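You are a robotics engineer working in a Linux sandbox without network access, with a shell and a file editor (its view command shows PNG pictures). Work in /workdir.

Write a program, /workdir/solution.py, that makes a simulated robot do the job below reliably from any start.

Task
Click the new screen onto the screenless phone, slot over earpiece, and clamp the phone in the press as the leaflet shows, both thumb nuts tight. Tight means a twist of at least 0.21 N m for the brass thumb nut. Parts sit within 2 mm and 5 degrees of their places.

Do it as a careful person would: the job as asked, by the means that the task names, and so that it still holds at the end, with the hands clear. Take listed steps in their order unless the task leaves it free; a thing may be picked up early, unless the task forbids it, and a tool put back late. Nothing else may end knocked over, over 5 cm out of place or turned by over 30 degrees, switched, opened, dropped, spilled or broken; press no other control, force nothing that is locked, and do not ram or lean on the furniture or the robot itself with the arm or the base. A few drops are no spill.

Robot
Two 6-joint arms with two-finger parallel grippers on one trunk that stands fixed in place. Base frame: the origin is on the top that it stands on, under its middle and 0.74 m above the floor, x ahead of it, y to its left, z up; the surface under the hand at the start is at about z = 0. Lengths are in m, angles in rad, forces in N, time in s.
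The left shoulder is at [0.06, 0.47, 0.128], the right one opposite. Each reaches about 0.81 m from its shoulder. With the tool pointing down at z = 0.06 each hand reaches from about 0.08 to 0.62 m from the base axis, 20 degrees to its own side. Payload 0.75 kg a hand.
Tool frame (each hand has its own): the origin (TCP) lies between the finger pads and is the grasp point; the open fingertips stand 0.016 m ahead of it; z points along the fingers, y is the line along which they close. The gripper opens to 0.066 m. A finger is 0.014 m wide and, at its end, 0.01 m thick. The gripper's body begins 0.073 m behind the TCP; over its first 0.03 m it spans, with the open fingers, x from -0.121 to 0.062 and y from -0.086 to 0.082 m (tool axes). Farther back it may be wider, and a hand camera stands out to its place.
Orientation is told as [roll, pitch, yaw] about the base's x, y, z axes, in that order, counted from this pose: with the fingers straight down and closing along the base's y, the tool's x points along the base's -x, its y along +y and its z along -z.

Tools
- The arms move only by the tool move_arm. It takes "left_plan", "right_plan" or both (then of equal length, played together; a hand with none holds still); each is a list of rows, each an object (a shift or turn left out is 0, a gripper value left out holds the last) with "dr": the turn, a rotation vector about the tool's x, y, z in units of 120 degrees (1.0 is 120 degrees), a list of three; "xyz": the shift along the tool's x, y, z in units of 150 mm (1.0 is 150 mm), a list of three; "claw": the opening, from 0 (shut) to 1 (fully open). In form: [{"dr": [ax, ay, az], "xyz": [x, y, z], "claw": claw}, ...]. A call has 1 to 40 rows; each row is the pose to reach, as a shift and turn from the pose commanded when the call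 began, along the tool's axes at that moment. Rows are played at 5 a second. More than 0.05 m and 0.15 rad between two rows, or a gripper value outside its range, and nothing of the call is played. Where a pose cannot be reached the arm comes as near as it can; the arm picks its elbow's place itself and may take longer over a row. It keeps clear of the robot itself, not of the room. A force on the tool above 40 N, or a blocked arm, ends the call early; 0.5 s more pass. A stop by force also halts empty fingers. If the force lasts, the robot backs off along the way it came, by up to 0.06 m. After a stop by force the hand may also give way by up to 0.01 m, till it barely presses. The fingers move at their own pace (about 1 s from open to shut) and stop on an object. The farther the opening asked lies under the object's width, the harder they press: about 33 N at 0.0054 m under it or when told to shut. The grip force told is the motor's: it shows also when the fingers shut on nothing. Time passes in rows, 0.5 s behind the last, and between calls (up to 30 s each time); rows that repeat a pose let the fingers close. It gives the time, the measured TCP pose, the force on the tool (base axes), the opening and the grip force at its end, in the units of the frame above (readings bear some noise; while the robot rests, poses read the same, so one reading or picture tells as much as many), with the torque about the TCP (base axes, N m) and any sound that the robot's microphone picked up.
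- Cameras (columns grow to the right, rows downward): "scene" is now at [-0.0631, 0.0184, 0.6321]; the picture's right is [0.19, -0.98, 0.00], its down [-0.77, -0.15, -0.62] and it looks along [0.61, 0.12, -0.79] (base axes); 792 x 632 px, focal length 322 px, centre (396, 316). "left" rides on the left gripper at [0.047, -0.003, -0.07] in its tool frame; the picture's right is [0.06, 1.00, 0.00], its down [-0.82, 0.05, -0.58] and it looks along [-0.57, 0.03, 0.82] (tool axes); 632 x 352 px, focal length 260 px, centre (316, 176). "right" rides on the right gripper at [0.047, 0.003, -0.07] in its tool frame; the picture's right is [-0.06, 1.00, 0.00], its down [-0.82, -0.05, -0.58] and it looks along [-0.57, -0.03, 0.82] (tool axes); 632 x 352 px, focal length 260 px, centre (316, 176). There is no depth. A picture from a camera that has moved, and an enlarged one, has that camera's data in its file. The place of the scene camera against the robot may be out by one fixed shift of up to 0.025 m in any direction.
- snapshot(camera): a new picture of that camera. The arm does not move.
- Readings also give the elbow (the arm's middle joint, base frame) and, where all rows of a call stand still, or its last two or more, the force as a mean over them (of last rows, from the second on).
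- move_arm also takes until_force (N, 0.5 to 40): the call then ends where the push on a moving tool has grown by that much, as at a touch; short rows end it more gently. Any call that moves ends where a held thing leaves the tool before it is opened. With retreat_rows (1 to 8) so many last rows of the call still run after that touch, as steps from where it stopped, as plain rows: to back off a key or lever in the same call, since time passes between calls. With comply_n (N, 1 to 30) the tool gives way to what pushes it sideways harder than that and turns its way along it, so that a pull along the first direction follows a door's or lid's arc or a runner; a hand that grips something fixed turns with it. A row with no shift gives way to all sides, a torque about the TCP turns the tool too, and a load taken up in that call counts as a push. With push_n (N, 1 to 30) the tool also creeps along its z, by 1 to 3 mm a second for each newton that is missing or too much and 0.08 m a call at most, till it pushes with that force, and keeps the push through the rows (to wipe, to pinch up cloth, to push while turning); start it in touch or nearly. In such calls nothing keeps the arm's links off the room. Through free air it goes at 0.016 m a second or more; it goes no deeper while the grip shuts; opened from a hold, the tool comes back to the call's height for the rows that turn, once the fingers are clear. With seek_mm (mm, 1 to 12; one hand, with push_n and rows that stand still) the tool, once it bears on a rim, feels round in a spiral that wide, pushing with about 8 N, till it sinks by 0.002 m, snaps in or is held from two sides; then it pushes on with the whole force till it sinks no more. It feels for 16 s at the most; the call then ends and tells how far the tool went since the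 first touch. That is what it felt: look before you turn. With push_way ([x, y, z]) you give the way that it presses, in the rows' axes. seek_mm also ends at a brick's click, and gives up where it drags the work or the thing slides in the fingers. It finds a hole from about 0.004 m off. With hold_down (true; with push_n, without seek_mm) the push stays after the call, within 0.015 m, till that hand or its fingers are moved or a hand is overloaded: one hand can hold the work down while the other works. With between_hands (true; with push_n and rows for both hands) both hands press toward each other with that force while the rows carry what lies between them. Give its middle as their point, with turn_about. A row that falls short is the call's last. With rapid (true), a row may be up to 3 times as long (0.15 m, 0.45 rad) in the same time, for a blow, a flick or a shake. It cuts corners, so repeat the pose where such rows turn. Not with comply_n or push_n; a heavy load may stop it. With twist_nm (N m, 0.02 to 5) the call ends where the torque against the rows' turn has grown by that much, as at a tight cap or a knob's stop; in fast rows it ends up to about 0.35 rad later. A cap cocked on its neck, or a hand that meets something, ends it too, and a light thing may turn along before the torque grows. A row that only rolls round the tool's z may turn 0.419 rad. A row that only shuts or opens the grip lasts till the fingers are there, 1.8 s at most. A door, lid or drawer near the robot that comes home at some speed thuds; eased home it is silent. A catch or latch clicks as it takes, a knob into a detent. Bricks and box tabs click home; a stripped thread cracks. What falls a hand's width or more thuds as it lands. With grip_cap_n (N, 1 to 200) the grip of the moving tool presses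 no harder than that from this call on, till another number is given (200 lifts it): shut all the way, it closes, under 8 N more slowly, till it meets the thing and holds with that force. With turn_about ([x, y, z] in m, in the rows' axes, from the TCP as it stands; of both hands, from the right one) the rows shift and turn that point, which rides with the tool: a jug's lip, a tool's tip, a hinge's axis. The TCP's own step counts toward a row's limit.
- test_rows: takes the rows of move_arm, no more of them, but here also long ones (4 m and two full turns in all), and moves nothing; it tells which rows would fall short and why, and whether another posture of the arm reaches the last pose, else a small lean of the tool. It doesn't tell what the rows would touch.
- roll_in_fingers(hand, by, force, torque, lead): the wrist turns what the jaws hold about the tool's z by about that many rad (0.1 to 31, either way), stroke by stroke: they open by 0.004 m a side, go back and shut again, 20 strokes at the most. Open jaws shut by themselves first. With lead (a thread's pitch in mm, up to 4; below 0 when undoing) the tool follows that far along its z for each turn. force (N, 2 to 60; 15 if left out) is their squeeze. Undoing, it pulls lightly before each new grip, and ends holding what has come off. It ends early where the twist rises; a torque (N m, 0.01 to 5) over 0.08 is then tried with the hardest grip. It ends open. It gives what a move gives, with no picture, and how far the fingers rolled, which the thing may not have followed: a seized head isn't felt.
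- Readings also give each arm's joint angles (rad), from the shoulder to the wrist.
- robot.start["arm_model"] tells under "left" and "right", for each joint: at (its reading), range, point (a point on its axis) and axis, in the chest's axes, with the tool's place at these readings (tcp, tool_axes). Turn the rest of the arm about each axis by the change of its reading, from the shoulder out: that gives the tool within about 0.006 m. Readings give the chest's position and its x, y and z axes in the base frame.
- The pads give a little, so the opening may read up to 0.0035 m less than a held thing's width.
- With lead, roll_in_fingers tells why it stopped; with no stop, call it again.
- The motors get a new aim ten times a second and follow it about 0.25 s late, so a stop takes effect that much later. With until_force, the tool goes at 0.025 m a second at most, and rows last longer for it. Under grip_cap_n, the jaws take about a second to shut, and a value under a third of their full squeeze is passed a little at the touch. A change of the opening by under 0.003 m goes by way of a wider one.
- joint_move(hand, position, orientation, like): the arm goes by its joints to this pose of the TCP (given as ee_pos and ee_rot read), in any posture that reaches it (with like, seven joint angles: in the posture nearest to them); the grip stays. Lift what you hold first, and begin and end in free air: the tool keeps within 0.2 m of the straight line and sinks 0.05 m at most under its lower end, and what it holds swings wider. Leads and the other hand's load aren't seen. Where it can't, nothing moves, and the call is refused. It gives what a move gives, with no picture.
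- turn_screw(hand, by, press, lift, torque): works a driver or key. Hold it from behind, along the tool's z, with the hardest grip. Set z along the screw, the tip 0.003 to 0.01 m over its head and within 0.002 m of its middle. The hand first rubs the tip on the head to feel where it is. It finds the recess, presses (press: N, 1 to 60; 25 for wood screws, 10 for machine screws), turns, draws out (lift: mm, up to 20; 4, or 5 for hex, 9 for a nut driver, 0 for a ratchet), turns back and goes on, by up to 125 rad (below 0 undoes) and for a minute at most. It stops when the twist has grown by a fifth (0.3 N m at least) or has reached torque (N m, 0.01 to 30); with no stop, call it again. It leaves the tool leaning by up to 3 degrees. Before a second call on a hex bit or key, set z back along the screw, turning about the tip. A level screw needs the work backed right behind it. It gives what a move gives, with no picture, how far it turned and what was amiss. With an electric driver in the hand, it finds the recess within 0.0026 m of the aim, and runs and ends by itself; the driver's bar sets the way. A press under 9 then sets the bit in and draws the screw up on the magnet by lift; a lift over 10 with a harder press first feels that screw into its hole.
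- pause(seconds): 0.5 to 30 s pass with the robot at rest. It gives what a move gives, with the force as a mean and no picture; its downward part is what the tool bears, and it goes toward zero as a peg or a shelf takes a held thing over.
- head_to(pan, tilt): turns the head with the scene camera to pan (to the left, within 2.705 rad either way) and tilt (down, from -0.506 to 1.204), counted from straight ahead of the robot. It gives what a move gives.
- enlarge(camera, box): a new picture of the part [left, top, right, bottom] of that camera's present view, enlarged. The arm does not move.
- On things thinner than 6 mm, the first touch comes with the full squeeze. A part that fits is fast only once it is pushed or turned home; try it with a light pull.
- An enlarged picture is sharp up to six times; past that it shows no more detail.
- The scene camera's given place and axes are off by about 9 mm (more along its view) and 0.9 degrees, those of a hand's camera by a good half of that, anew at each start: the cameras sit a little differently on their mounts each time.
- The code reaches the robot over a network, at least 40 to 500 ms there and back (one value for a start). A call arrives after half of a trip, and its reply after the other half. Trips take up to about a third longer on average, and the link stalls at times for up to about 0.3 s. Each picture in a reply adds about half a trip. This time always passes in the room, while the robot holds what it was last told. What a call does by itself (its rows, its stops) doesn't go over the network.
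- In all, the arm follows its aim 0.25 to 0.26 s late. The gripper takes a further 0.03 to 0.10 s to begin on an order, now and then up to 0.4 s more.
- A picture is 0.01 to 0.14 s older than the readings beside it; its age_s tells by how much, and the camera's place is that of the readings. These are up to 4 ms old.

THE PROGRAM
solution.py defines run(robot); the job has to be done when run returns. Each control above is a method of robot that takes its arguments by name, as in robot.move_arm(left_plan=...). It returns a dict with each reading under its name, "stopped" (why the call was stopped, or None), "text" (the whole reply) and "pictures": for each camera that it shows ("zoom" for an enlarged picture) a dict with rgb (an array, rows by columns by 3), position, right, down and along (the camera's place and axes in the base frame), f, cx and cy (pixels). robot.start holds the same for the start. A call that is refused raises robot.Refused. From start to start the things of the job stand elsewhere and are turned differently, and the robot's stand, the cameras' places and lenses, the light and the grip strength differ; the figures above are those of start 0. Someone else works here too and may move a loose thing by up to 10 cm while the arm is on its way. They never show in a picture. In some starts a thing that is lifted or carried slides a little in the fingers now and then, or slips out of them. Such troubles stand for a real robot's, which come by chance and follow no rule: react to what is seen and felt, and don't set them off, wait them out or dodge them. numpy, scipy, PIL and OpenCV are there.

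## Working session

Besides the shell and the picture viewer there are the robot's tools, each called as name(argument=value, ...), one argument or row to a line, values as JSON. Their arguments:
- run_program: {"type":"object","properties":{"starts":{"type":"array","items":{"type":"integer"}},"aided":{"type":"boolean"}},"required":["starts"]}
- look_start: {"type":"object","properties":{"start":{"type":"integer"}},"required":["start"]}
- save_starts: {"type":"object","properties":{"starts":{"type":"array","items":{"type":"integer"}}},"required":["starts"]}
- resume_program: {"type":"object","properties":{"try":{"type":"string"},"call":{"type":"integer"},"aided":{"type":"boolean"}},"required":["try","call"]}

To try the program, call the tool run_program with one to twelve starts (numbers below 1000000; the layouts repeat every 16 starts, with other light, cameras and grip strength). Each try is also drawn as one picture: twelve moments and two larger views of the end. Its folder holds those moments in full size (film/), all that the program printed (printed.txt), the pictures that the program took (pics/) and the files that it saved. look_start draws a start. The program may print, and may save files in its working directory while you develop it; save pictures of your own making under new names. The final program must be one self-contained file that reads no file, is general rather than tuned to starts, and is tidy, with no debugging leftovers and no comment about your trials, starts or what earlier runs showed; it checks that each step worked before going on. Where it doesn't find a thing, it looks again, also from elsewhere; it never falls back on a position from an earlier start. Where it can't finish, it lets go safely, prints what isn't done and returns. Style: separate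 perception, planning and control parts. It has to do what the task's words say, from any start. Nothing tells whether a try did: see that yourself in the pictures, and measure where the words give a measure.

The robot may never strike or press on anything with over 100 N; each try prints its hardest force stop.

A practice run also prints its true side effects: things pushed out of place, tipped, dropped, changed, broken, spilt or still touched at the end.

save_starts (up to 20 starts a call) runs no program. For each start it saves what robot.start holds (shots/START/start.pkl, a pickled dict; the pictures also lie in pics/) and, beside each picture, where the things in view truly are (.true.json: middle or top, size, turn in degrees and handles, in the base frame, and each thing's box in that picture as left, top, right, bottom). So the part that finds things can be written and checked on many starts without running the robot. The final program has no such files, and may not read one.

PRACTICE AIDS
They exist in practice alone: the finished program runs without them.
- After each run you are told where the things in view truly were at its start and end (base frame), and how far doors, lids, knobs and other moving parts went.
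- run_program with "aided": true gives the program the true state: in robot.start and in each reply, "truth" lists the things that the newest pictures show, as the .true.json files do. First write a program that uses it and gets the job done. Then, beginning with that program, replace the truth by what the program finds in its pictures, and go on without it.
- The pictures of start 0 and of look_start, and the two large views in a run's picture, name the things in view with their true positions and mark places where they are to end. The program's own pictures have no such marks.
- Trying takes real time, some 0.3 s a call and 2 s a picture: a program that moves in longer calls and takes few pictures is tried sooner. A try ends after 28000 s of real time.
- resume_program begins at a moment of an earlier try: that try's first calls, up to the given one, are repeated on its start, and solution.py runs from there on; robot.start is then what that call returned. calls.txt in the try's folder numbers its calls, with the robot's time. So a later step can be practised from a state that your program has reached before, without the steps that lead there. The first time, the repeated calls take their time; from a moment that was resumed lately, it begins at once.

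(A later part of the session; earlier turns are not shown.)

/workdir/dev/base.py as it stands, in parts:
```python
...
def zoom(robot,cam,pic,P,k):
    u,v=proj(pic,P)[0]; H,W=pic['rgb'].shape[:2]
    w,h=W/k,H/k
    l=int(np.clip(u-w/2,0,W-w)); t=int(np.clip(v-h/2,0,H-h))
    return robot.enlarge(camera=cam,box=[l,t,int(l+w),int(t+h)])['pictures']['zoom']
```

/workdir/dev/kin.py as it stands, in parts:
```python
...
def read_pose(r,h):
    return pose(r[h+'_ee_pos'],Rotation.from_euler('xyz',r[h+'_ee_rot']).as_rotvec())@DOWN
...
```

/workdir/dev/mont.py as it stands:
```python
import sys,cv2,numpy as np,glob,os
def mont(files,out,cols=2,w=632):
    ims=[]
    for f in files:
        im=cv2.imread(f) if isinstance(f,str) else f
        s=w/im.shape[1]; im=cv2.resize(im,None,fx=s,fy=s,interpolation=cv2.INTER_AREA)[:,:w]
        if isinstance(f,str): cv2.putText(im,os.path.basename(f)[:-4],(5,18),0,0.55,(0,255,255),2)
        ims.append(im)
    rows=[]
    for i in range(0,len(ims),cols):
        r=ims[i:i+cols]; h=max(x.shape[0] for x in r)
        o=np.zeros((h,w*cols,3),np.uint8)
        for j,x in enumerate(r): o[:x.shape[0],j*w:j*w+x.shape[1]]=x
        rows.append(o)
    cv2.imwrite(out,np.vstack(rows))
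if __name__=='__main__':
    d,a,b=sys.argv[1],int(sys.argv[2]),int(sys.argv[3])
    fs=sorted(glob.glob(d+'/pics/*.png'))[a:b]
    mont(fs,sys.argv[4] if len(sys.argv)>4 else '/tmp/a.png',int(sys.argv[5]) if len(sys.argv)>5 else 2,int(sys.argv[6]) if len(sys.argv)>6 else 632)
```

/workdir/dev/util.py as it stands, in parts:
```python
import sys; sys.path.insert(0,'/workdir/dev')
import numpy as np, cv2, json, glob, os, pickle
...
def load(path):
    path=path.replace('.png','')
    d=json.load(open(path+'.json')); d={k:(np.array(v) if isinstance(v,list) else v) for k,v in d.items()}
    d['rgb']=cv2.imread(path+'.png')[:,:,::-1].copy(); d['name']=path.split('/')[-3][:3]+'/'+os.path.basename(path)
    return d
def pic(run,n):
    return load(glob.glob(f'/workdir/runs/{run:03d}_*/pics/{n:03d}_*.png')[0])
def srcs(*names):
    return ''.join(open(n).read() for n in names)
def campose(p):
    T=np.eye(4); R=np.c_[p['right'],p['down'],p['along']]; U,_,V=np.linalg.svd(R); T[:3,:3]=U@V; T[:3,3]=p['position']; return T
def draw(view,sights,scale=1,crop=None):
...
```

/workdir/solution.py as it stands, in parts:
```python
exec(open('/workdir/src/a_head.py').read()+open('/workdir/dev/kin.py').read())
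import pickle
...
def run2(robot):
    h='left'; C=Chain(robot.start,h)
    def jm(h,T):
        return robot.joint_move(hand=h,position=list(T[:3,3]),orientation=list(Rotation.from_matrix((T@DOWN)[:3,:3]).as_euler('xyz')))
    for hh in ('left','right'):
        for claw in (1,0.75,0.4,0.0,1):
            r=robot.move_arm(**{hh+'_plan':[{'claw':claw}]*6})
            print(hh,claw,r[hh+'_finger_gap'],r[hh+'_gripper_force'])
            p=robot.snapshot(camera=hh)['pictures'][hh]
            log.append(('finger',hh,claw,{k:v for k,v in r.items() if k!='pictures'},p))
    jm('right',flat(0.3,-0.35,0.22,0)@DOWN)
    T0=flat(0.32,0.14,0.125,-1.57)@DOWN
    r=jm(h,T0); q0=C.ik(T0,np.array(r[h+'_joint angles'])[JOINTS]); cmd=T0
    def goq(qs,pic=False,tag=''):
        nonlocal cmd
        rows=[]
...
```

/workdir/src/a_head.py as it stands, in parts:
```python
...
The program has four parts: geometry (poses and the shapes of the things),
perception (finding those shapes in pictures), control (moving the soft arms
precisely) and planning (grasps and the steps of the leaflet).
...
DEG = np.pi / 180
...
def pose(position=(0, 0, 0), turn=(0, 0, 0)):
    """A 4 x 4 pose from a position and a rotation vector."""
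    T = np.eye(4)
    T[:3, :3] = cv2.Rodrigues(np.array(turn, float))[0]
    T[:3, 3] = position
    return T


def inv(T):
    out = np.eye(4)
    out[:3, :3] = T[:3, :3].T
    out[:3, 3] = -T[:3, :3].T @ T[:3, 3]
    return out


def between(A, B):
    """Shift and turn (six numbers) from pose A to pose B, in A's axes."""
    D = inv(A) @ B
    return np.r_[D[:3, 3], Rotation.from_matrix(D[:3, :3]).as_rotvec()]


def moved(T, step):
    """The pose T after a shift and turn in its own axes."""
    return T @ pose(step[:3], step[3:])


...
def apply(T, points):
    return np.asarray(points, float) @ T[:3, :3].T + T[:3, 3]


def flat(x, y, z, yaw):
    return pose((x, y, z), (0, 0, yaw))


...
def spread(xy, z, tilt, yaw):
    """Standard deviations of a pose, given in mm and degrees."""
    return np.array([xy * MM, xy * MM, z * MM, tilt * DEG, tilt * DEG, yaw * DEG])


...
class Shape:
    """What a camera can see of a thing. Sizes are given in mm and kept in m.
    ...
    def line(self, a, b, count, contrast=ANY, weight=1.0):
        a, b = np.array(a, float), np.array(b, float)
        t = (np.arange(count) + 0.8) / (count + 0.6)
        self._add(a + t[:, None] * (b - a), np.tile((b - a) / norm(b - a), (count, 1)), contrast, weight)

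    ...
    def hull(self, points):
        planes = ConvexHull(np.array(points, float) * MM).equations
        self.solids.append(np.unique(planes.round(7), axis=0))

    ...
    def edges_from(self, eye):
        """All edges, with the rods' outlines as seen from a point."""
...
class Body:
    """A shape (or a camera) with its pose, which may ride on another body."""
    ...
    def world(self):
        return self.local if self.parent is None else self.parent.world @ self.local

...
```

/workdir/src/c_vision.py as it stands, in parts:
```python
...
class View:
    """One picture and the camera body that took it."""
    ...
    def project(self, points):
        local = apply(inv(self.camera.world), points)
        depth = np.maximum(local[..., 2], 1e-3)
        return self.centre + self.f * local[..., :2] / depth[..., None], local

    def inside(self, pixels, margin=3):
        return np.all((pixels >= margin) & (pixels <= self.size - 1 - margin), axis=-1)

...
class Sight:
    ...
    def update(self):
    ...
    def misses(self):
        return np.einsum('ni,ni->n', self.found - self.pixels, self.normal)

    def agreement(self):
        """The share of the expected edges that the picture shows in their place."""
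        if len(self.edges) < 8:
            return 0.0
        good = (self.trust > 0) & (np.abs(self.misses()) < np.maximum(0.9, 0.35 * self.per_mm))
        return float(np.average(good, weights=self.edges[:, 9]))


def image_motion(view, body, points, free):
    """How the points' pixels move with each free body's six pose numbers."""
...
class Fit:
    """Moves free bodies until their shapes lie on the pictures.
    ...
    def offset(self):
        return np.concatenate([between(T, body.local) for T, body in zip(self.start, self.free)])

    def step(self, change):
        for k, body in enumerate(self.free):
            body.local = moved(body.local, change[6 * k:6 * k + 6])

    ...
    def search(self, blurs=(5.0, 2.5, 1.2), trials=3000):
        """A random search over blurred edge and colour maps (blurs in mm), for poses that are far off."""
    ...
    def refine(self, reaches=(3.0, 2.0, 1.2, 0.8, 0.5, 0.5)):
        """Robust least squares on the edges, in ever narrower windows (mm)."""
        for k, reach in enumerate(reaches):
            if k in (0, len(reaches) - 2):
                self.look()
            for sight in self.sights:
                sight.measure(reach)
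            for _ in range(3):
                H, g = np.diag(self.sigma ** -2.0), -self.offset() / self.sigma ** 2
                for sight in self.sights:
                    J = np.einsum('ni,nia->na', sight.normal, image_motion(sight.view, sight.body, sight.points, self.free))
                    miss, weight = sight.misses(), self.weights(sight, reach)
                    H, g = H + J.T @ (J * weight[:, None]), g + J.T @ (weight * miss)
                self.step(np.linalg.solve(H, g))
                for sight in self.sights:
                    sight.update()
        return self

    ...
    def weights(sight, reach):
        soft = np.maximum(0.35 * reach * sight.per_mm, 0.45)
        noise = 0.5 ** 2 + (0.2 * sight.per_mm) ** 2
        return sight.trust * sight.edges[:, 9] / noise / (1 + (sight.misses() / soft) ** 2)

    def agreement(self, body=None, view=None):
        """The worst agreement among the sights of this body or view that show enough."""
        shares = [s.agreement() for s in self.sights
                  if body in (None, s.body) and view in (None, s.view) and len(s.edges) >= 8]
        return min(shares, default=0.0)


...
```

```bash
cd /workdir; cat > /tmp/t4.py <<'EOF'
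import sys,time; sys.path.insert(0,'/workdir/dev')
from util import *
st,log=pickle.load(open(glob.glob('runs/006*/log.pkl')[0],'rb'))
L=[l for l in log if l[0]=='finger']
ims=[]
for l in (L[5],L[8]):
    im=(255*(l[4]['rgb'][90:,:,::-1]/255.)**0.55).astype(np.uint8)
    im=cv2.resize(im,None,fx=2,fy=2,interpolation=cv2.INTER_CUBIC)
    for x in range(0,632,50): cv2.putText(im,str(x),(2*x,12),0,0.4,(0,0,255)); cv2.line(im,(2*x,0),(2*x,20),(0,0,255))
    for y in range(100,352,50): cv2.putText(im,str(y),(0,2*(y-90)),0,0.4,(0,0,255)); cv2.line(im,(0,2*(y-90)),(20,2*(y-90)),(0,0,255))
    ims.append(im)
cv2.imwrite('/tmp/a.png',np.vstack(ims))
exec(srcs('src/a_head.py','dev/kin.py'))
np.set_printoptions(precision=5,suppress=True)
for s in (0,1,2):
  d=pickle.load(open(f'shots/{s}/start.pkl','rb'))
  for h in ('left','right'):
    T=inv(read_pose(d,h))@campose(d['pictures'][h]); print(h,T[:3,3],Rotation.from_matrix(T[:3,:3]).as_rotvec(), d[h+'_finger_gap'])
EOF
python3 /tmp/t4.py
```

```text
left [ 0.04713 -0.00243 -0.07   ] [-0.49186 -0.46123  1.45955] 0.0661
right [ 0.04767  0.0027  -0.07032] [-0.47    -0.49835  1.57257] 0.0656
left [ 0.04745 -0.00285 -0.07013] [-0.48871 -0.46217  1.45796] 0.0659
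right [ 0.04726  0.00306 -0.07022] [-0.46867 -0.49853  1.57285] 0.0659
left [ 0.04775 -0.00296 -0.06983] [-0.49006 -0.46126  1.45935] 0.0661
right [ 0.04704  0.00279 -0.07036] [-0.46693 -0.49626  1.57315] 0.0659
```

View /tmp/a.png

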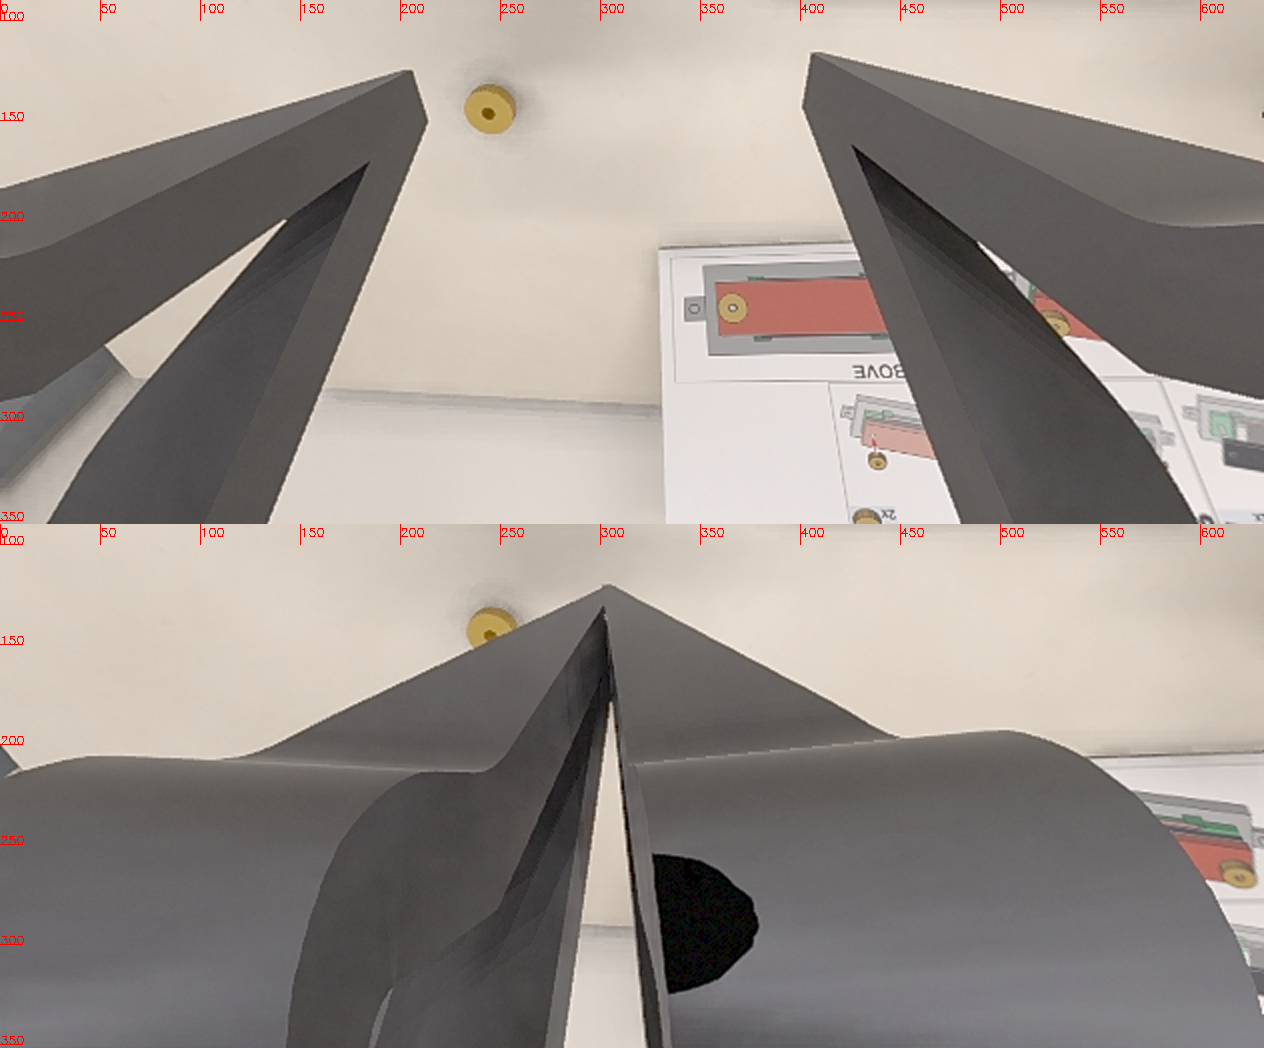

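```bash
cd /workdir; cat > dev/parfit.py <<'EOF'
def parfit(fits, P, names, build, assign, reaches, rounds=4, prior=3.0, verbose=True):
    """fits: list of Fit; assign(S) sets body shapes"""
    P0=dict(P)
    for it in range(rounds):
        S=build(P); assign(S); key={id(v):k for k,v in S.items()}
        SS=[build({**P,n:P[n]+0.01}) for n in names]
        Hs=np.eye(len(names))/prior**2; gs=-np.array([P[n]-P0[n] for n in names])/prior**2
        rs=reaches[min(it,len(reaches)-1)]
        back=[]
        for F in fits:
            F.refine(rs); D=len(F.sigma)
            A=np.diag(F.sigma**-2.0); a=-F.offset()/F.sigma**2; B=np.zeros((D,len(names)))
            for s in F.sights:
                if not len(s.edges): continue
                J=np.einsum('ni,nia->na',s.normal,image_motion(s.view,s.body,s.points,F.free))
                eye=apply(inv(s.body.world),s.view.camera.world[:3,3]); k=key[id(s.body.shape)]
                base=s.view.project(apply(s.body.world,S[k].edges_from(eye)[s.index,:3]))[0]
                K=np.array([((s.view.project(apply(s.body.world,X[k].edges_from(eye)[s.index,:3]))[0]-base)*s.normal).sum(1)/0.01 for X in SS]).T
                w=F.weights(s,rs[-1]); m=s.misses()
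                A+=J.T@(J*w[:,None]); a+=J.T@(w*m); B+=J.T@(K*w[:,None]); Hs+=K.T@(K*w[:,None]); gs+=K.T@(w*m)
            Ai=np.linalg.inv(A); Hs-=B.T@Ai@B; gs-=B.T@Ai@a; back.append((F,Ai,a,B))
        d=np.linalg.solve(Hs,gs)
        for F,Ai,a,B in back: F.step(Ai@(a-B@d))
        for n,x in zip(names,d): P[n]+=x
        if verbose: print(it,'step %.2f'%np.abs(d).max(),'agree %.2f'%np.mean([s.agreement() for F in fits for s in F.sights if len(s.edges)>=8]),flush=True)
    sd=np.sqrt(np.diag(np.linalg.inv(Hs)))
    print(', '.join('%s=%.2f(%.2f)'%(n,P[n],e) for n,e in zip(names,sd)))
    assign(build(P))
    for F in fits: F.refine(reaches[-1])
EOF
cat > /tmp/t5.py <<'EOF'
import sys,time; sys.path.insert(0,'/workdir/dev')
from util import *
exec(srcs('src/a_head.py','src/c_vision.py','dev/kin.py','dev/parfit.py'))
np.set_printoptions(precision=2,suppress=True,linewidth=200)
st,log=pickle.load(open(glob.glob('runs/006*/log.pkl')[0],'rb'))
L=[l for l in log if l[0]=='finger']
P=dict(ax=5,ay=0,az=16,bx=-5,by=0,bz=16,cx=-22,cy=3,oy=1.5,ox=5,dx=18,dy=14,wx=0,wy=1,wz=0,ex=10,ey=3)
def build(P):
    g=type('P',(),P); S={}
    for k in (-1,1):
        s=Shape()
        s.line((g.ax,k*g.ay,g.az),(g.bx,k*g.by,g.bz),8)
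        s.line((g.bx,k*g.by,g.bz),(g.cx,k*g.cy,-35),30)
        s.line((g.ox,k*g.oy,g.az),(g.dx,k*g.dy,-20),30)
        s.line((g.wx,k*g.wy,g.wz),(g.ex,k*g.ey,-25),16)
        S[k]=s
    return S
fingers=[];fits=[]
def setup(h,items,d):
    cam=Body('cam',None,inv(read_pose(d,h))@campose(d['pictures'][h])); pairs=[]
    for p,gap in items:
        v=View(p,cam)
        for k in (-1,1):
            b=Body(k,build(P)[k],pose((0,k*gap/2,0))); fingers.append(b); pairs.append((v,b))
    F=Fit(pairs,{cam:spread(5,7,0.6,0.6)},[]); fits.append(F); return F
def assign(S):
    for b in fingers: b.shape=S[b.name]
for h in ('left','right'):
    F=setup(h,[(l[4],l[3][h+'_finger_gap']) for l in L if l[1]==h and l[2]>0.1][:3],st); F.search((4,2,1))
N=list(P)
parfit(fits,P,N,build,assign,[(3,2),(3,2),(2,1.5),(1.5,1),(1,0.5)],7,prior=4)
mont([draw(v,F.sights) for F in fits for v,b in F.pairs[:4:2]],'/tmp/a.png')
for s in range(1,16):
    d=pickle.load(open(f'shots/{s}/start.pkl','rb'))
    for h in ('left','right'): setup(h,[(d['pictures'][h],d[h+'_finger_gap'])],d).search((4,2,1))
parfit(fits,P,N,build,assign,[(2,1),(1,0.5)],5,prior=4)
O=np.array([F.offset() for F in fits])*[1e3,1e3,1e3,57.3,57.3,57.3]
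print(O.mean(0),O.std(0)); print(np.array([F.agreement() for F in fits]))
pickle.dump(P,open('dev/fingerP.pkl','wb'))
EOF
timeout 550 python3 -u /tmp/t5.py
```

```text
0 step 4.33 agree 0.48
1 step 0.97 agree 0.88
2 step 0.44 agree 0.99
3 step 0.06 agree 0.99
4 step 0.03 agree 0.99
5 step 0.00 agree 0.99
6 step 0.00 agree 0.99
ax=5.01(4.00), ay=-0.17(0.16), az=15.63(2.24), bx=-1.82(1.55), by=-0.21(0.08), bz=15.59(2.23), cx=-20.09(1.81), cy=4.85(0.25), oy=1.99(0.59), ox=7.82(1.55), dx=15.10(1.54), dy=17.18(1.07), wx=1.20(1.68), wy=1.52(0.51), wz=0.29(3.92), ex=6.10(1.54), ey=4.13(0.30)
0 step 1.12 agree 0.99
1 step 0.07 agree 0.99
2 step 0.01 agree 0.99
3 step 0.01 agree 0.99
4 step 0.00 agree 0.99
ax=5.01(4.00), ay=-0.14(0.13), az=15.84(1.08), bx=-0.84(0.88), by=-0.20(0.07), bz=15.72(1.05), cx=-18.88(1.03), cy=4.73(0.14), oy=2.00(0.41), ox=8.82(0.88), dx=16.10(0.84), dy=17.40(0.55), wx=2.04(1.13), wy=1.73(0.41), wz=0.46(3.91), ex=7.16(0.84), ey=4.15(0.17)
[-0.17  0.21  0.22 -0.01  0.02  0.02] [2.38 2.94 5.72 0.28 0.33 0.34]
[0.99 0.99 0.99 1.   0.99 0.99 0.95 0.99 0.99 0.99 0.99 0.96 0.96 0.99 0.99 0.99 0.99 1.   0.99 0.99 0.99 0.99 0.99 0.99 0.99 0.98 0.99 0.98 0.94 0.99 0.99 0.98]
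```

View /tmp/a.png

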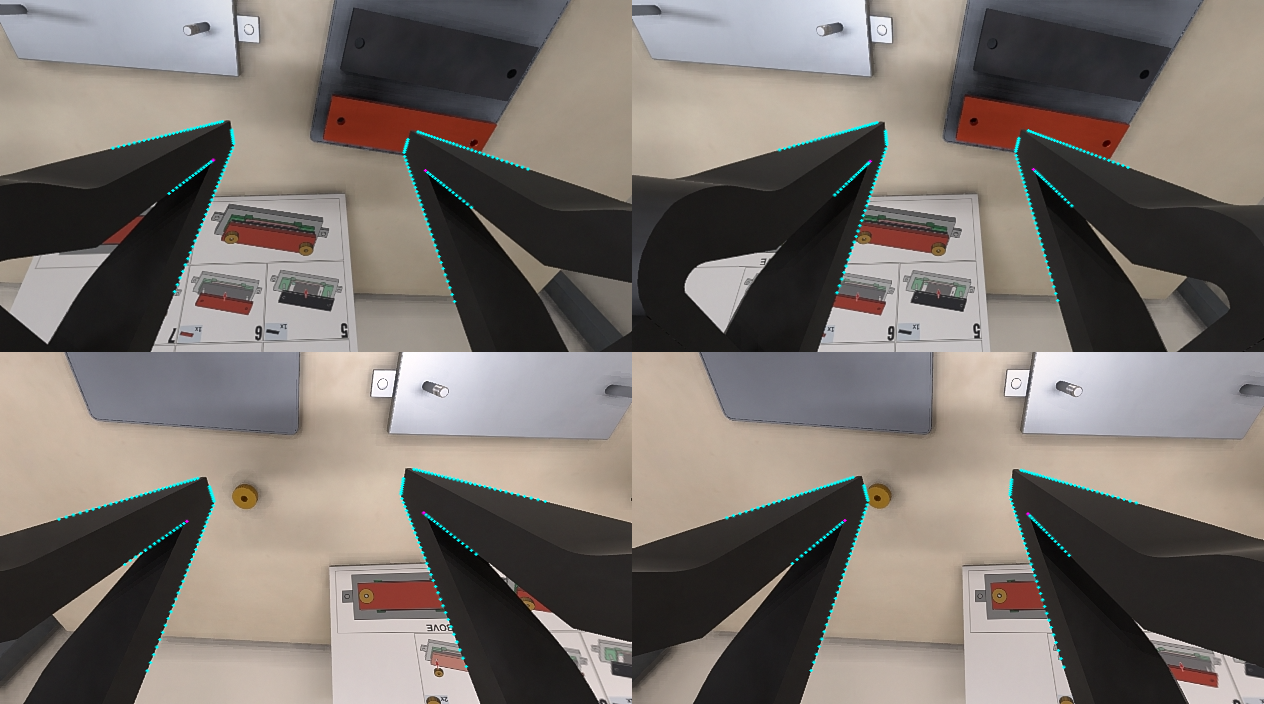

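```bash
cd /workdir; cat > dev/fingers_dev.py <<'EOF'
def finger_shape(k):
    s=Shape()
    s.line((8,-k*0.13,15.85),(-0.84,-k*0.2,15.72),10)
    s.line((-0.84,-k*0.2,15.72),(-18.88,k*4.73,-35),30)
    s.line((8.82,k*2.0,15.84),(16.1,k*17.4,-20),30)
    s.line((2.4,k*1.9,-1.3),(7.16,k*4.15,-25),12)
    return s
def blade_shape(k):
    s=Shape()
    s.hull([(x,k*y,z) for x,y,z in [(-1.5,-0.8,16.5),(9.6,-0.8,16.5),(-1.5,2.8,16.5),(9.6,2.8,16.5),(-27,6,-55),(-27,28,-55),(24,6,-55),(24,30,-55),(18,20,-22),(-15,20,-22)]])
    s.hull([(x,k*y,z) for x in (10,27) for y in (3,27) for z in (-30,-55)])
    return s
EOF
cat > /tmp/t6.py <<'EOF'
import sys,time; sys.path.insert(0,'/workdir/dev')
from util import *
exec(srcs('src/a_head.py','src/c_vision.py','dev/kin.py','dev/parfit.py','dev/shapes_dev.py','dev/fingers_dev.py'))
np.set_printoptions(precision=2,suppress=True,linewidth=200)
S=build(P)
d=pickle.load(open('shots/0/start.pkl','rb'))
W=dict(press=flat(0.320,0.059,0,np.pi/2),mould=flat(0.169,0.252,0.008,-137*DEG)@pose((0,0,0),(0,5*DEG,0)),phone=flat(0.165,-0.232,0.014,-93*DEG),screen=flat(0.251,-0.236,0.014,-93*DEG),pad=flat(0.329,0.379,0.014,-95*DEG),plate=flat(0.411,0.371,0.014,-95*DEG),nut=flat(0.447,-0.216,0,0))
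mount={}
for h in ('left','right'):
    nom=inv(read_pose(d,h))@campose(d['pictures'][h]); cam=Body('c',None,nom.copy()); v=View(d['pictures'][h],cam)
    Fit([(v,Body('f',finger_shape(k),pose((0,k*0.033,0)))) for k in (-1,1)],{cam:spread(3,6,0.35,0.35)},[]).search((4,2,1)).refine()
    mount[h]=(nom,cam.local)
G=[('scene',[(2,6)],['phone','screen']),('scene',[(2,7)],['mould']),('scene',[(2,8)],['pad','plate']),('scene',[(2,9),(4,10)],['press']),
('right',[(4,13),(4,14),(4,15),(4,16)],['phone','screen']),('right',[(4,19),(4,20),(4,21)],['phone','screen']),('right',[(4,23),(4,24),(4,25)],['phone','screen']),
('right',[(4,27),(4,28)],['nut']),('right',[(4,31),(4,32),(4,33)],['press']),('right',[(3,30)],['screen','phone','press']),
('left',[(4,36),(4,37)],['mould']),('left',[(4,40),(4,41),(4,42)],['mould','press']),('left',[(4,44),(4,45),(4,46)],['pad','plate','press']),('left',[(4,3)],['press'])]
fits=[];bodies=[]
for h,ps,names in G:
    ps=[pic(*x) for x in ps]; blk=[]
    if h=='scene': hand=Body('hand',None,campose(ps[0])); cam=Body('c',None,None,hand); sp=spread(12,12,1,1)
    else:
        hand=Body('hand',None,campose(ps[0])@inv(mount[h][0])); cam=Body('c',None,mount[h][1],hand); sp=spread(10,10,3,3)
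        blk=[Body('b',blade_shape(k),pose((0,k*0.033,0)),hand) for k in (-1,1)]
    vs=[View(p,cam) for p in ps]; bs=[Body(n,S[n],W[n].copy()) for n in names]; bodies+=bs
    t0=time.time(); H0=hand.local.copy()
    Fit([(vs[0],b) for b in bs],{hand:sp},blk).search((8,4,2))
    t1=time.time()
    for b in bs:
        F=Fit([(v,b) for v in vs],{b:spread(4,4,3,3)},blk).search((2,1)).refine((2,1.5,1,1)); fits.append(F)
        print(ps[0]['name'],b.name,'%.2f'%F.agreement(),between(H0,hand.local)*[1e3,1e3,1e3,57.3,57.3,57.3],'%.1f %.1f'%(t1-t0,time.time()-t1))
pickle.dump([(b.name,b.local) for b in bodies],open('/tmp/init.pkl','wb'))
def assign(S):
    for b in bodies: b.shape=S[b.name]
sets=dict(press='bL bW bH eL eW eH oX oR oH sR sH sT sS',mould='mL mW mH mR mX0 mX1 mY1 mT mYi mXi',pad='pL pW pH pR',plate='rL rW rH rR',
 phone='fW fC fT fiL fiW fiC fb0 fb1 fbW fo0 fo1 foW fe0 fe1 feW fcX fcY fcR',screen='cW cC cd0 cd1 cdW ct0 ct1 cty0 cty1 csX csR ccY ccR',nut='nH nr')
for n,names in sets.items():
    ff=[F for F in fits if F.free[0].name==n]
    print(n); parfit(ff,P,names.split(),build,assign,[(2,1.5),(1.5,1),(1,0.7),(0.7,0.5)] if n not in('phone',) else [(1,0.7),(0.7,0.5)],6,verbose=False)
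    print([round(s.agreement(),2) for F in ff for s in F.sights if len(s.edges)>8])
    mont([draw(s.view,F.sights) for F in ff for s in F.sights if len(s.edges)>8][:8],f'/tmp/fit_{n}.png')
pickle.dump(P,open('dev/P.pkl','wb'))
EOF
timeout 570 python3 -u /tmp/t6.py
```

```text
002/006_zoom phone 0.99 [-6.96  4.81 -0.64  0.08  0.04  0.27] 1.6 0.6
002/006_zoom screen 0.94 [-6.96  4.81 -0.64  0.08  0.04  0.27] 1.6 1.0
002/007_zoom mould 0.72 [ 0.35 11.16  6.84  0.29 -0.78  0.48] 0.9 0.5
002/008_zoom pad 0.94 [-14.76  -8.28  -2.75  -1.1    0.58   0.07] 1.3 0.5
002/008_zoom plate 1.00 [-14.76  -8.28  -2.75  -1.1    0.58   0.07] 1.3 0.9
002/009_zoom press 0.66 [-7.    3.39  2.78 -0.26  0.06  0.2 ] 0.8 1.2
004/013_right phone 0.98 [ 4.11 -5.64 -0.27 -1.53  2.12 -3.26] 1.1 1.7
004/013_right screen 0.93 [ 4.11 -5.64 -0.27 -1.53  2.12 -3.26] 1.1 2.3
004/019_right phone 0.94 [-2.54 -7.02  2.57  1.33 -1.79 -3.43] 1.1 0.8
004/019_right screen 0.92 [-2.54 -7.02  2.57  1.33 -1.79 -3.43] 1.1 1.5
004/023_right phone 0.98 [-6.99 -4.95  2.12  2.54 -0.7  -3.01] 1.1 0.9
004/023_right screen 0.99 [-6.99 -4.95  2.12  2.54 -0.7  -3.01] 1.1 1.4
004/027_right nut 0.90 [-2.81 -2.47 -0.28  0.95  2.26 -1.29] 0.4 0.6
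004/031_right press 0.69 [ 5.09 -3.68 -3.4  -0.96  2.67 -3.67] 0.6 0.9
003/030_right screen 0.99 [ 3.71 -1.29  0.02  0.34  2.19 -3.45] 1.5 0.3
003/030_right phone 0.98 [ 3.71 -1.29  0.02  0.34  2.19 -3.45] 1.5 0.6
003/030_right press 0.88 [ 3.71 -1.29  0.02  0.34  2.19 -3.45] 1.5 1.0
004/036_left mould 0.58 [ 4.15 -2.84  5.24 -0.41 -1.48 -1.51] 0.6 0.7
004/040_left mould 0.71 [-0.7   5.22  0.58 -0.08  0.7  -1.48] 1.3 1.1
004/040_left press 0.92 [-0.7   5.22  0.58 -0.08  0.7  -1.48] 1.3 1.6
004/044_left pad 0.96 [ 0.61 -0.76 -1.16  0.79  0.52 -1.98] 1.1 0.8
004/044_left plate 0.95 [ 0.61 -0.76 -1.16  0.79  0.52 -1.98] 1.1 1.2
004/044_left press 0.93 [ 0.61 -0.76 -1.16  0.79  0.52 -1.98] 1.1 1.5
004/003_left press 0.88 [ 2.14 -1.1   1.01  0.47  0.1  -0.88] 0.6 0.3
press
bL=111.62(0.07), bW=45.35(0.05), bH=13.95(0.26), eL=133.44(0.11), eW=11.77(0.08), eH=5.71(0.28), oX=123.84(0.15), oR=4.44(0.10), oH=8.86(0.32), sR=3.93(0.02), sH=60.45(0.28), sT=2.95(0.05), sS=39.40(0.84)
[0.92, 0.87, 0.84, 0.93, 0.91, 0.9, 0.95, 0.96, 0.9]
mould
mL=96.86(0.07), mW=25.87(0.04), mH=7.52(0.36), mR=4.87(0.03), mX0=48.84(0.07), mX1=65.69(0.09), mY1=32.76(0.06), mT=11.63(0.36), mYi=30.97(0.08), mXi=63.97(0.09)
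[1.0, 0.98, 0.97, 0.94, 1.0, 1.0]
pad
pL=96.94(0.10), pW=28.03(0.19), pH=7.41(0.40), pR=4.85(0.05)
[0.94, 0.97, 1.0, 1.0]
plate
rL=99.83(0.11), rW=27.05(0.21), rH=9.51(0.18), rR=4.84(0.06)
[1.0, 1.0, 1.0]
phone
fW=29.42(0.07), fC=7.94(0.28), fT=6.68(0.08), fiL=58.67(0.08), fiW=25.58(0.05), fiC=4.66(0.18), fb0=-22.05(0.07), fb1=46.12(0.08), fbW=20.04(0.04), fo0=-44.08(0.08), fo1=-30.11(0.07), foW=14.01(0.05), fe0=-56.14(0.10), fe1=-51.14(0.09), feW=8.00(0.09), fcX=-53.63(0.10), fcY=15.04(0.08), fcR=2.28(0.05)
[1.0, 0.98, 1.0, 0.98, 1.0, 0.94, 1.0, 1.0, 0.99, 0.97]
screen
cW=28.13(0.09), cC=6.97(0.21), cd0=-45.79(0.06), cd1=45.73(0.06), cdW=25.29(0.08), ct0=47.84(0.10), ct1=57.74(0.10), cty0=-26.79(0.13), cty1=-14.95(0.12), csX=-53.33(0.07), csR=1.42(0.06), ccY=14.93(0.13), ccR=1.57(0.08)
[1.0, 0.98, 1.0, 1.0, 1.0, 1.0, 1.0, 1.0, 1.0]
nut
nH=15.10(0.57), nr=4.35(0.06)
[0.91, 0.94]
```

View /tmp/fit_press.png

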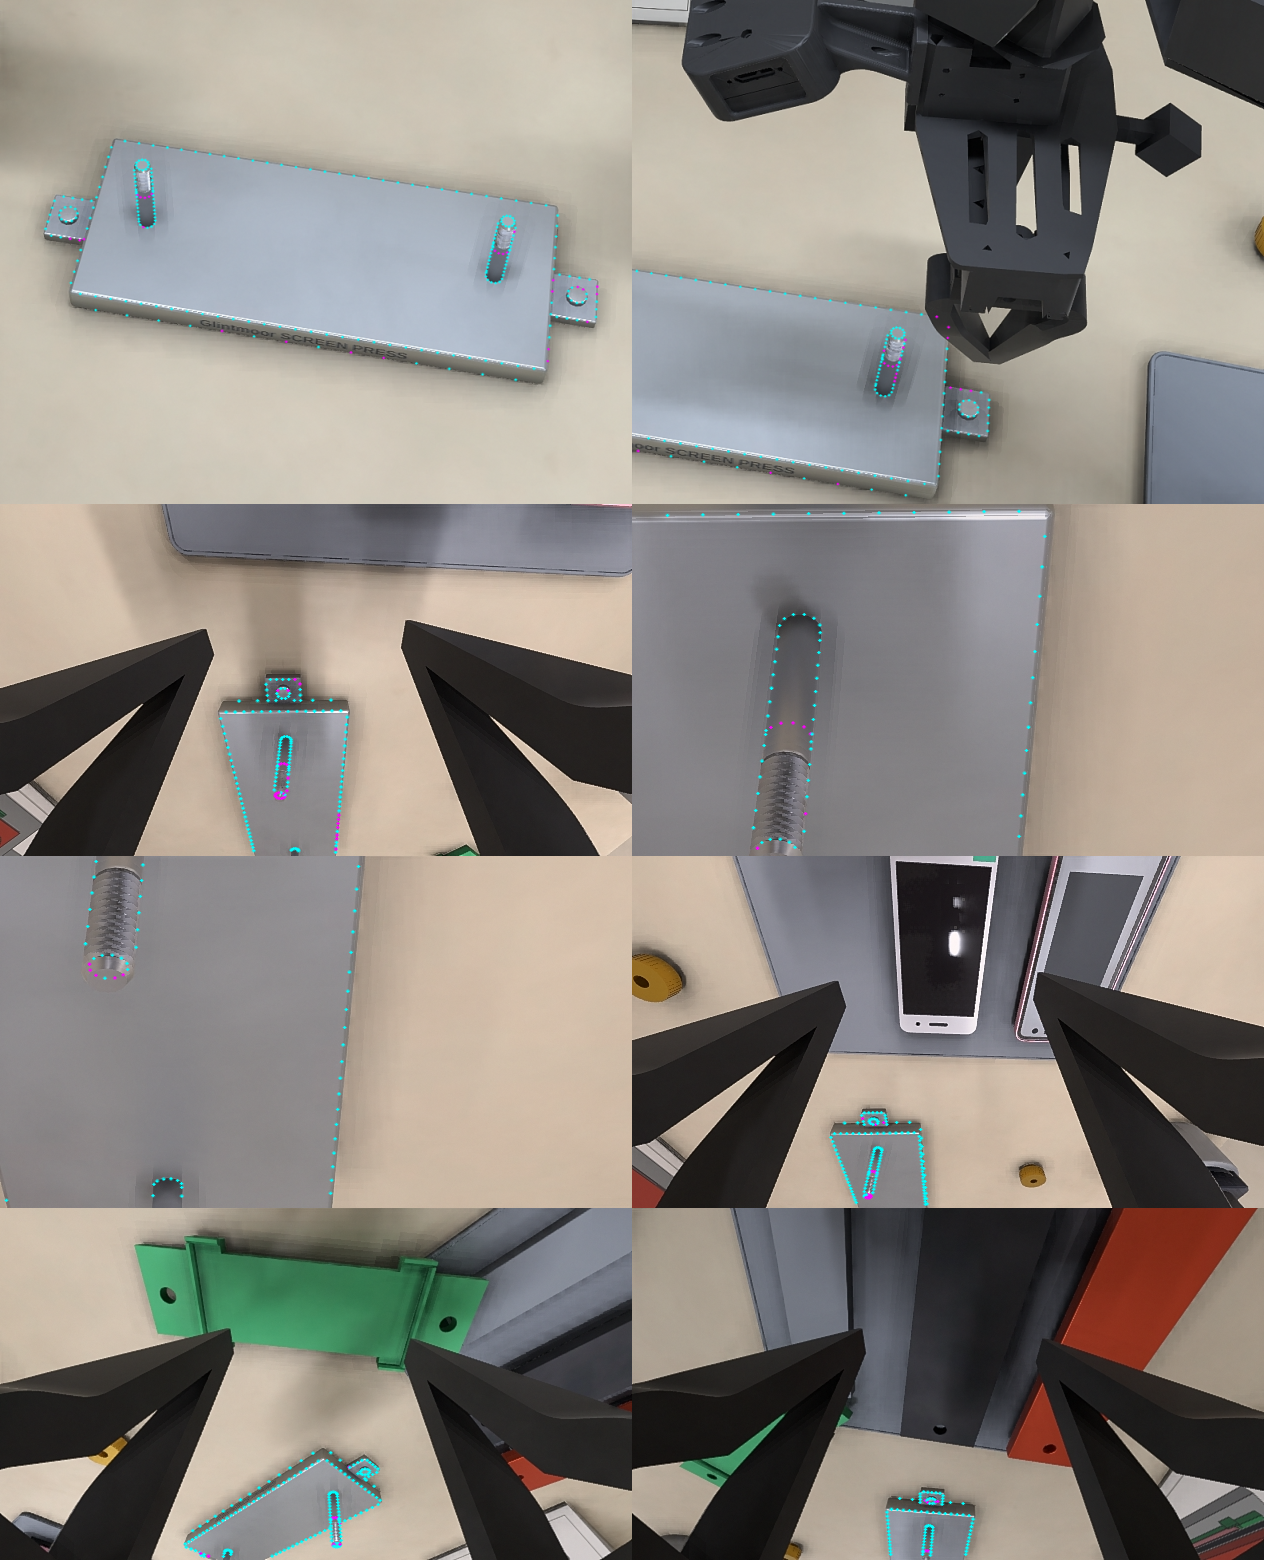

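```bash
cd /workdir; python3 - <<'EOF'
s=open('/tmp/t6.py').read()
s=s.replace("S=build(P)\n","P=pickle.load(open('dev/P.pkl','rb')); P.update(sH=63,sS=44,sT=2.7,oH=9.5,eH=6); S=build(P)\n",1)
s=s.replace("    if h=='scene': hand","    names=[n for n in names if n=='press']\n    if not names: continue\n    if h=='scene': hand")
s=s.replace("    ff=[F for F in fits if F.free[0].name==n]\n","    ff=[F for F in fits if F.free[0].name==n]\n    if not ff: continue\n")
s=s.replace("[(2,1.5),(1.5,1),(1,0.7),(0.7,0.5)]","[(1.2,1),(1,0.7),(0.7,0.5)]")
s+='''
S=build(P); press=Body('press',S['press'],W['press']); prev=None
fs=sorted(glob.glob('runs/005*/pics/*zoom.png'))
for i,f in enumerate(fs):
    p=load(f); H0=campose(p)@inv(mount['left'][0]); hand=Body('hand',None,H0.copy() if prev is None else moved(H0,prev)); cam=Body('c',None,mount['left'][1],hand)
    blk=[Body('b',blade_shape(k),pose((0,k*0.033,0)),hand) for k in (-1,1)]
    F=Fit([(View(p,cam),press)],{hand:spread(10,10,3,3) if prev is None else spread(3,3,1,1)},blk).search((8,4,2) if prev is None else (2,1)).refine((1.5,1,0.7,0.5)); prev=between(H0,hand.local)
    if i==0: R0=H0
    print(i//8,between(R0,H0)*[1e3,1e3,1e3,57.3,57.3,57.3],prev*[1e3,1e3,1e3,57.3,57.3,57.3],'%.2f'%F.agreement())
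'''
open('/tmp/t7.py','w').write(s)
EOF
timeout 570 python3 -u /tmp/t7.py | tail -52
```

```text
bL=111.64(0.07), bW=45.24(0.05), bH=13.77(0.26), eL=133.50(0.11), eW=11.69(0.07), eH=5.49(0.28), oX=124.04(0.14), oR=4.49(0.09), oH=8.76(0.32), sR=3.88(0.02), sH=60.79(0.30), sT=2.91(0.05), sS=43.57(0.30)
[0.96, 0.89, 0.95, 0.98, 0.88, 0.98, 0.96, 0.96, 0.9]
0 [0. 0. 0. 0. 0. 0.] [ 1.04  2.29  2.07  0.58  0.98 -1.64] 0.93
0 [0.56 0.62 0.14 0.03 0.05 0.05] [ 2.46  1.9   2.01  0.52  0.08 -1.31] 0.90
0 [ 2.37  2.37  0.66 -0.02  0.19 -0.44] [ 2.47  1.9   1.93  0.49 -0.1  -1.28] 0.91
0 [ 5.45  6.    1.31  0.06  0.12 -1.01] [ 2.6   2.02  1.85  0.61 -0.12 -1.34] 0.92
0 [ 7.91  8.13  1.46  0.09  0.3  -1.48] [ 2.22  1.95  1.81  0.64 -0.09 -1.33] 0.94
0 [ 7.79  8.25  1.54  0.07  0.28 -1.48] [ 2.25  2.04  1.83  0.66 -0.17 -1.34] 0.92
0 [ 5.31  5.51  1.52  0.03  0.26 -0.97] [ 2.38  1.91  2.04  0.6  -0.21 -1.31] 0.91
0 [ 2.82  2.94  1.79 -0.    0.23 -0.55] [ 2.8   2.22  1.92  0.57 -0.15 -1.35] 0.93
1 [ 3.85  3.12 10.84  0.85  1.13 -0.51] [ 2.33  2.16  1.7   0.58 -0.08 -1.3 ] 0.91
1 [ 4.36  3.07 10.58  0.98  1.29 -0.52] [ 2.35  1.98  1.8   0.63 -0.1  -1.28] 0.90
1 [ 4.23  3.6  10.28  0.77  1.19 -0.5 ] [ 2.14  2.07  1.84  0.59 -0.15 -1.28] 0.87
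1 [ 3.93  3.24  5.2   0.45  0.58 -0.47] [ 2.36  2.19  1.77  0.61 -0.16 -1.3 ] 0.91
1 [ 3.59  3.32  0.7   0.05  0.1  -0.75] [ 2.81  2.98  0.22  1.28  0.32 -1.5 ] 0.88
1 [ 3.63  3.5   0.59 -0.03 -0.02 -0.73] [ 2.47  2.66  0.43  1.08  0.34 -1.49] 0.88
1 [ 3.93  3.76  0.65 -0.1   0.05 -0.7 ] [ 2.66  2.57  0.62  1.01  0.24 -1.46] 0.89
1 [ 3.44  3.57  4.89  0.35  0.34 -0.71] [ 2.19  2.6   0.02  1.17  0.53 -1.51] 0.89
2 [ 8.74 -0.41 14.33  1.47  1.9  -0.59] [ 2.03  2.33  1.65  0.62 -0.45 -1.17] 0.86
2 [ 8.81  0.12 13.49  1.33  1.86 -0.55] [ 2.22  2.13  1.87  0.61 -0.06 -1.26] 0.88
2 [ 6.45  1.8  10.37  0.96  1.37 -0.56] [ 2.37  2.26  1.78  0.61 -0.12 -1.27] 0.89
2 [ 1.81  5.06  4.49  0.28  0.38 -0.59] [ 2.44  2.17  1.83  0.57 -0.12 -1.34] 0.92
2 [-0.89  7.45  1.03 -0.19 -0.23 -0.61] [ 2.54  1.93  1.72  0.58 -0.1  -1.31] 0.88
2 [-1.06  7.61  0.78 -0.24 -0.29 -0.61] [ 2.6   1.94  1.76  0.61 -0.13 -1.36] 0.93
2 [ 1.94  5.17  4.69  0.2   0.25 -0.6 ] [ 2.41  2.02  1.96  0.53 -0.11 -1.32] 0.95
2 [ 6.29  2.15  9.79  0.76  1.16 -0.58] [ 2.3   2.05  1.7   0.6  -0.07 -1.27] 0.89
3 [-0.67 -1.46  5.59  1.95 -0.69 -1.16] [ 1.93  2.04  1.79  0.52  0.11 -1.24] 0.87
3 [ 1.59  1.21  5.57  1.18 -0.09 -1.  ] [ 1.81  2.31  0.13  1.09  0.47 -1.48] 0.86
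3 [ 2.95  3.16  5.41  0.62  0.35 -0.86] [ 2.4   2.    1.75  0.55 -0.07 -1.29] 0.88
3 [ 5.66  6.26  5.25 -0.35  1.07 -0.54] [ 2.44  2.05  1.84  0.63 -0.15 -1.32] 0.93
3 [ 7.83  9.06  5.18 -1.11  1.67 -0.28] [ 2.57  2.03  1.85  0.63 -0.19 -1.32] 0.96
3 [ 6.44  7.74  4.99 -0.73  1.28 -0.45] [ 2.58  1.94  2.05  0.59 -0.22 -1.34] 0.87
3 [ 3.84  4.39  5.18  0.15  0.58 -0.69] [ 2.53  2.01  1.91  0.51 -0.13 -1.3 ] 0.89
3 [ 1.82  1.14  4.85  1.04  0.01 -0.83] [ 2.51  2.08  1.63  0.55 -0.03 -1.28] 0.90
4 [ 7.82  0.23  3.97  1.28  1.71 -0.68] [ 2.66  2.26  1.97  0.55 -0.12 -1.25] 0.96
4 [ 7.43  0.43  3.84  1.26  1.55 -0.65] [ 2.41  2.18  1.91  0.6  -0.12 -1.26] 0.91
4 [ 3.7   4.39  3.88  0.15  0.46 -0.59] [ 2.26  1.98  1.87  0.58 -0.11 -1.32] 0.87
4 [ 1.49  6.02  3.95 -0.27 -0.13 -0.58] [ 2.53  1.92  1.65  0.64 -0.11 -1.34] 0.89
4 [-0.36  7.04  3.8  -0.63 -0.75 -0.54] [ 2.31  1.97  2.06  0.58 -0.15 -1.31] 0.92
4 [ 0.99  6.26  4.04 -0.45 -0.37 -0.47] [ 2.35  2.19  2.03  0.61 -0.16 -1.33] 0.87
4 [ 4.08  4.35  4.27  0.18  0.44 -0.59] [ 2.2   2.17  1.84  0.58 -0.24 -1.32] 0.87
4 [ 6.78  2.06  3.99  0.82  1.27 -0.62] [ 2.45  2.16  1.96  0.56 -0.19 -1.28] 0.87
5 [ 3.8   4.08  3.8   0.29  0.46 -2.63] [ 2.66  2.08  1.99  0.55 -0.14 -1.28] 0.95
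5 [ 3.97  4.21  3.99  0.27  0.45 -2.14] [ 2.22  2.03  1.66  0.57 -0.12 -1.3 ] 0.93
5 [ 3.7   4.44  3.77  0.25  0.44 -1.05] [ 2.44  1.84  1.64  0.61 -0.15 -1.31] 0.87
5 [3.87 4.38 3.57 0.26 0.45 0.11] [ 2.36  1.87  1.8   0.6  -0.19 -1.31] 0.91
5 [3.71 4.38 3.54 0.26 0.42 1.1 ] [ 2.68  1.81  1.87  0.59 -0.2  -1.3 ] 0.91
5 [3.64 4.24 3.65 0.26 0.44 0.53] [ 2.66  1.95  1.9   0.56 -0.19 -1.32] 0.95
5 [ 3.97  4.31  3.66  0.26  0.44 -0.43] [ 2.31  1.95  1.74  0.6  -0.11 -1.32] 0.88
5 [ 3.69  4.14  3.65  0.25  0.41 -1.54] [ 2.67  2.08  1.89  0.56 -0.16 -1.22] 0.90
6 [ 3.71  3.47  5.24  0.41  0.64 -0.81] [ 2.56  2.08  2.02  0.6  -0.15 -1.29] 0.91
6 [ 5.08  4.82  4.07  0.3   0.68 -0.62] [ 2.27  1.92  1.82  0.54 -0.07 -1.33] 0.92
```

```bash
cd /workdir; python3 - <<'EOF'
s=open('/tmp/t7.py').read()
s=s[:s.index("S=build(P); press=Body")]
s=s.replace("P.update(sH=63,sS=44,sT=2.7,oH=9.5,eH=6)","P.update(sH=62,sS=44,sT=2.9)").replace("'bL bW bH eL eW eH oX oR oH sR sH sT sS'","'bL bW'").replace("pickle.dump(P,open('dev/P.pkl','wb'))","")
s+='''
ims=[]
for F in fits:
  for sg in F.sights:
    for k in (-1,1):
        px,loc=sg.view.project(apply(sg.body.world,[[k*0.084,0,0.054]]))
        if sg.view.inside(px,15)[0] and sg.view.f/loc[0,2]>1100:
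            sc=10000/(sg.view.f/loc[0,2]); im=draw(sg.view,F.sights,sc); u,v=(px[0]*sc).astype(int)
            im=cv2.copyMakeBorder(im,200,200,200,200,0); ims.append(im[v+50:v+350,u+100:u+300].copy())
mont(ims,'/tmp/a.png',6,200)
'''
open('/tmp/t8.py','w').write(s)
EOF
timeout 570 python3 -u /tmp/t8.py | tail -2
```

```text
bL=111.73(0.06), bW=45.07(0.06)
[0.93, 0.9, 0.88, 0.98, 0.79, 0.95, 0.93, 0.97, 0.93]
```

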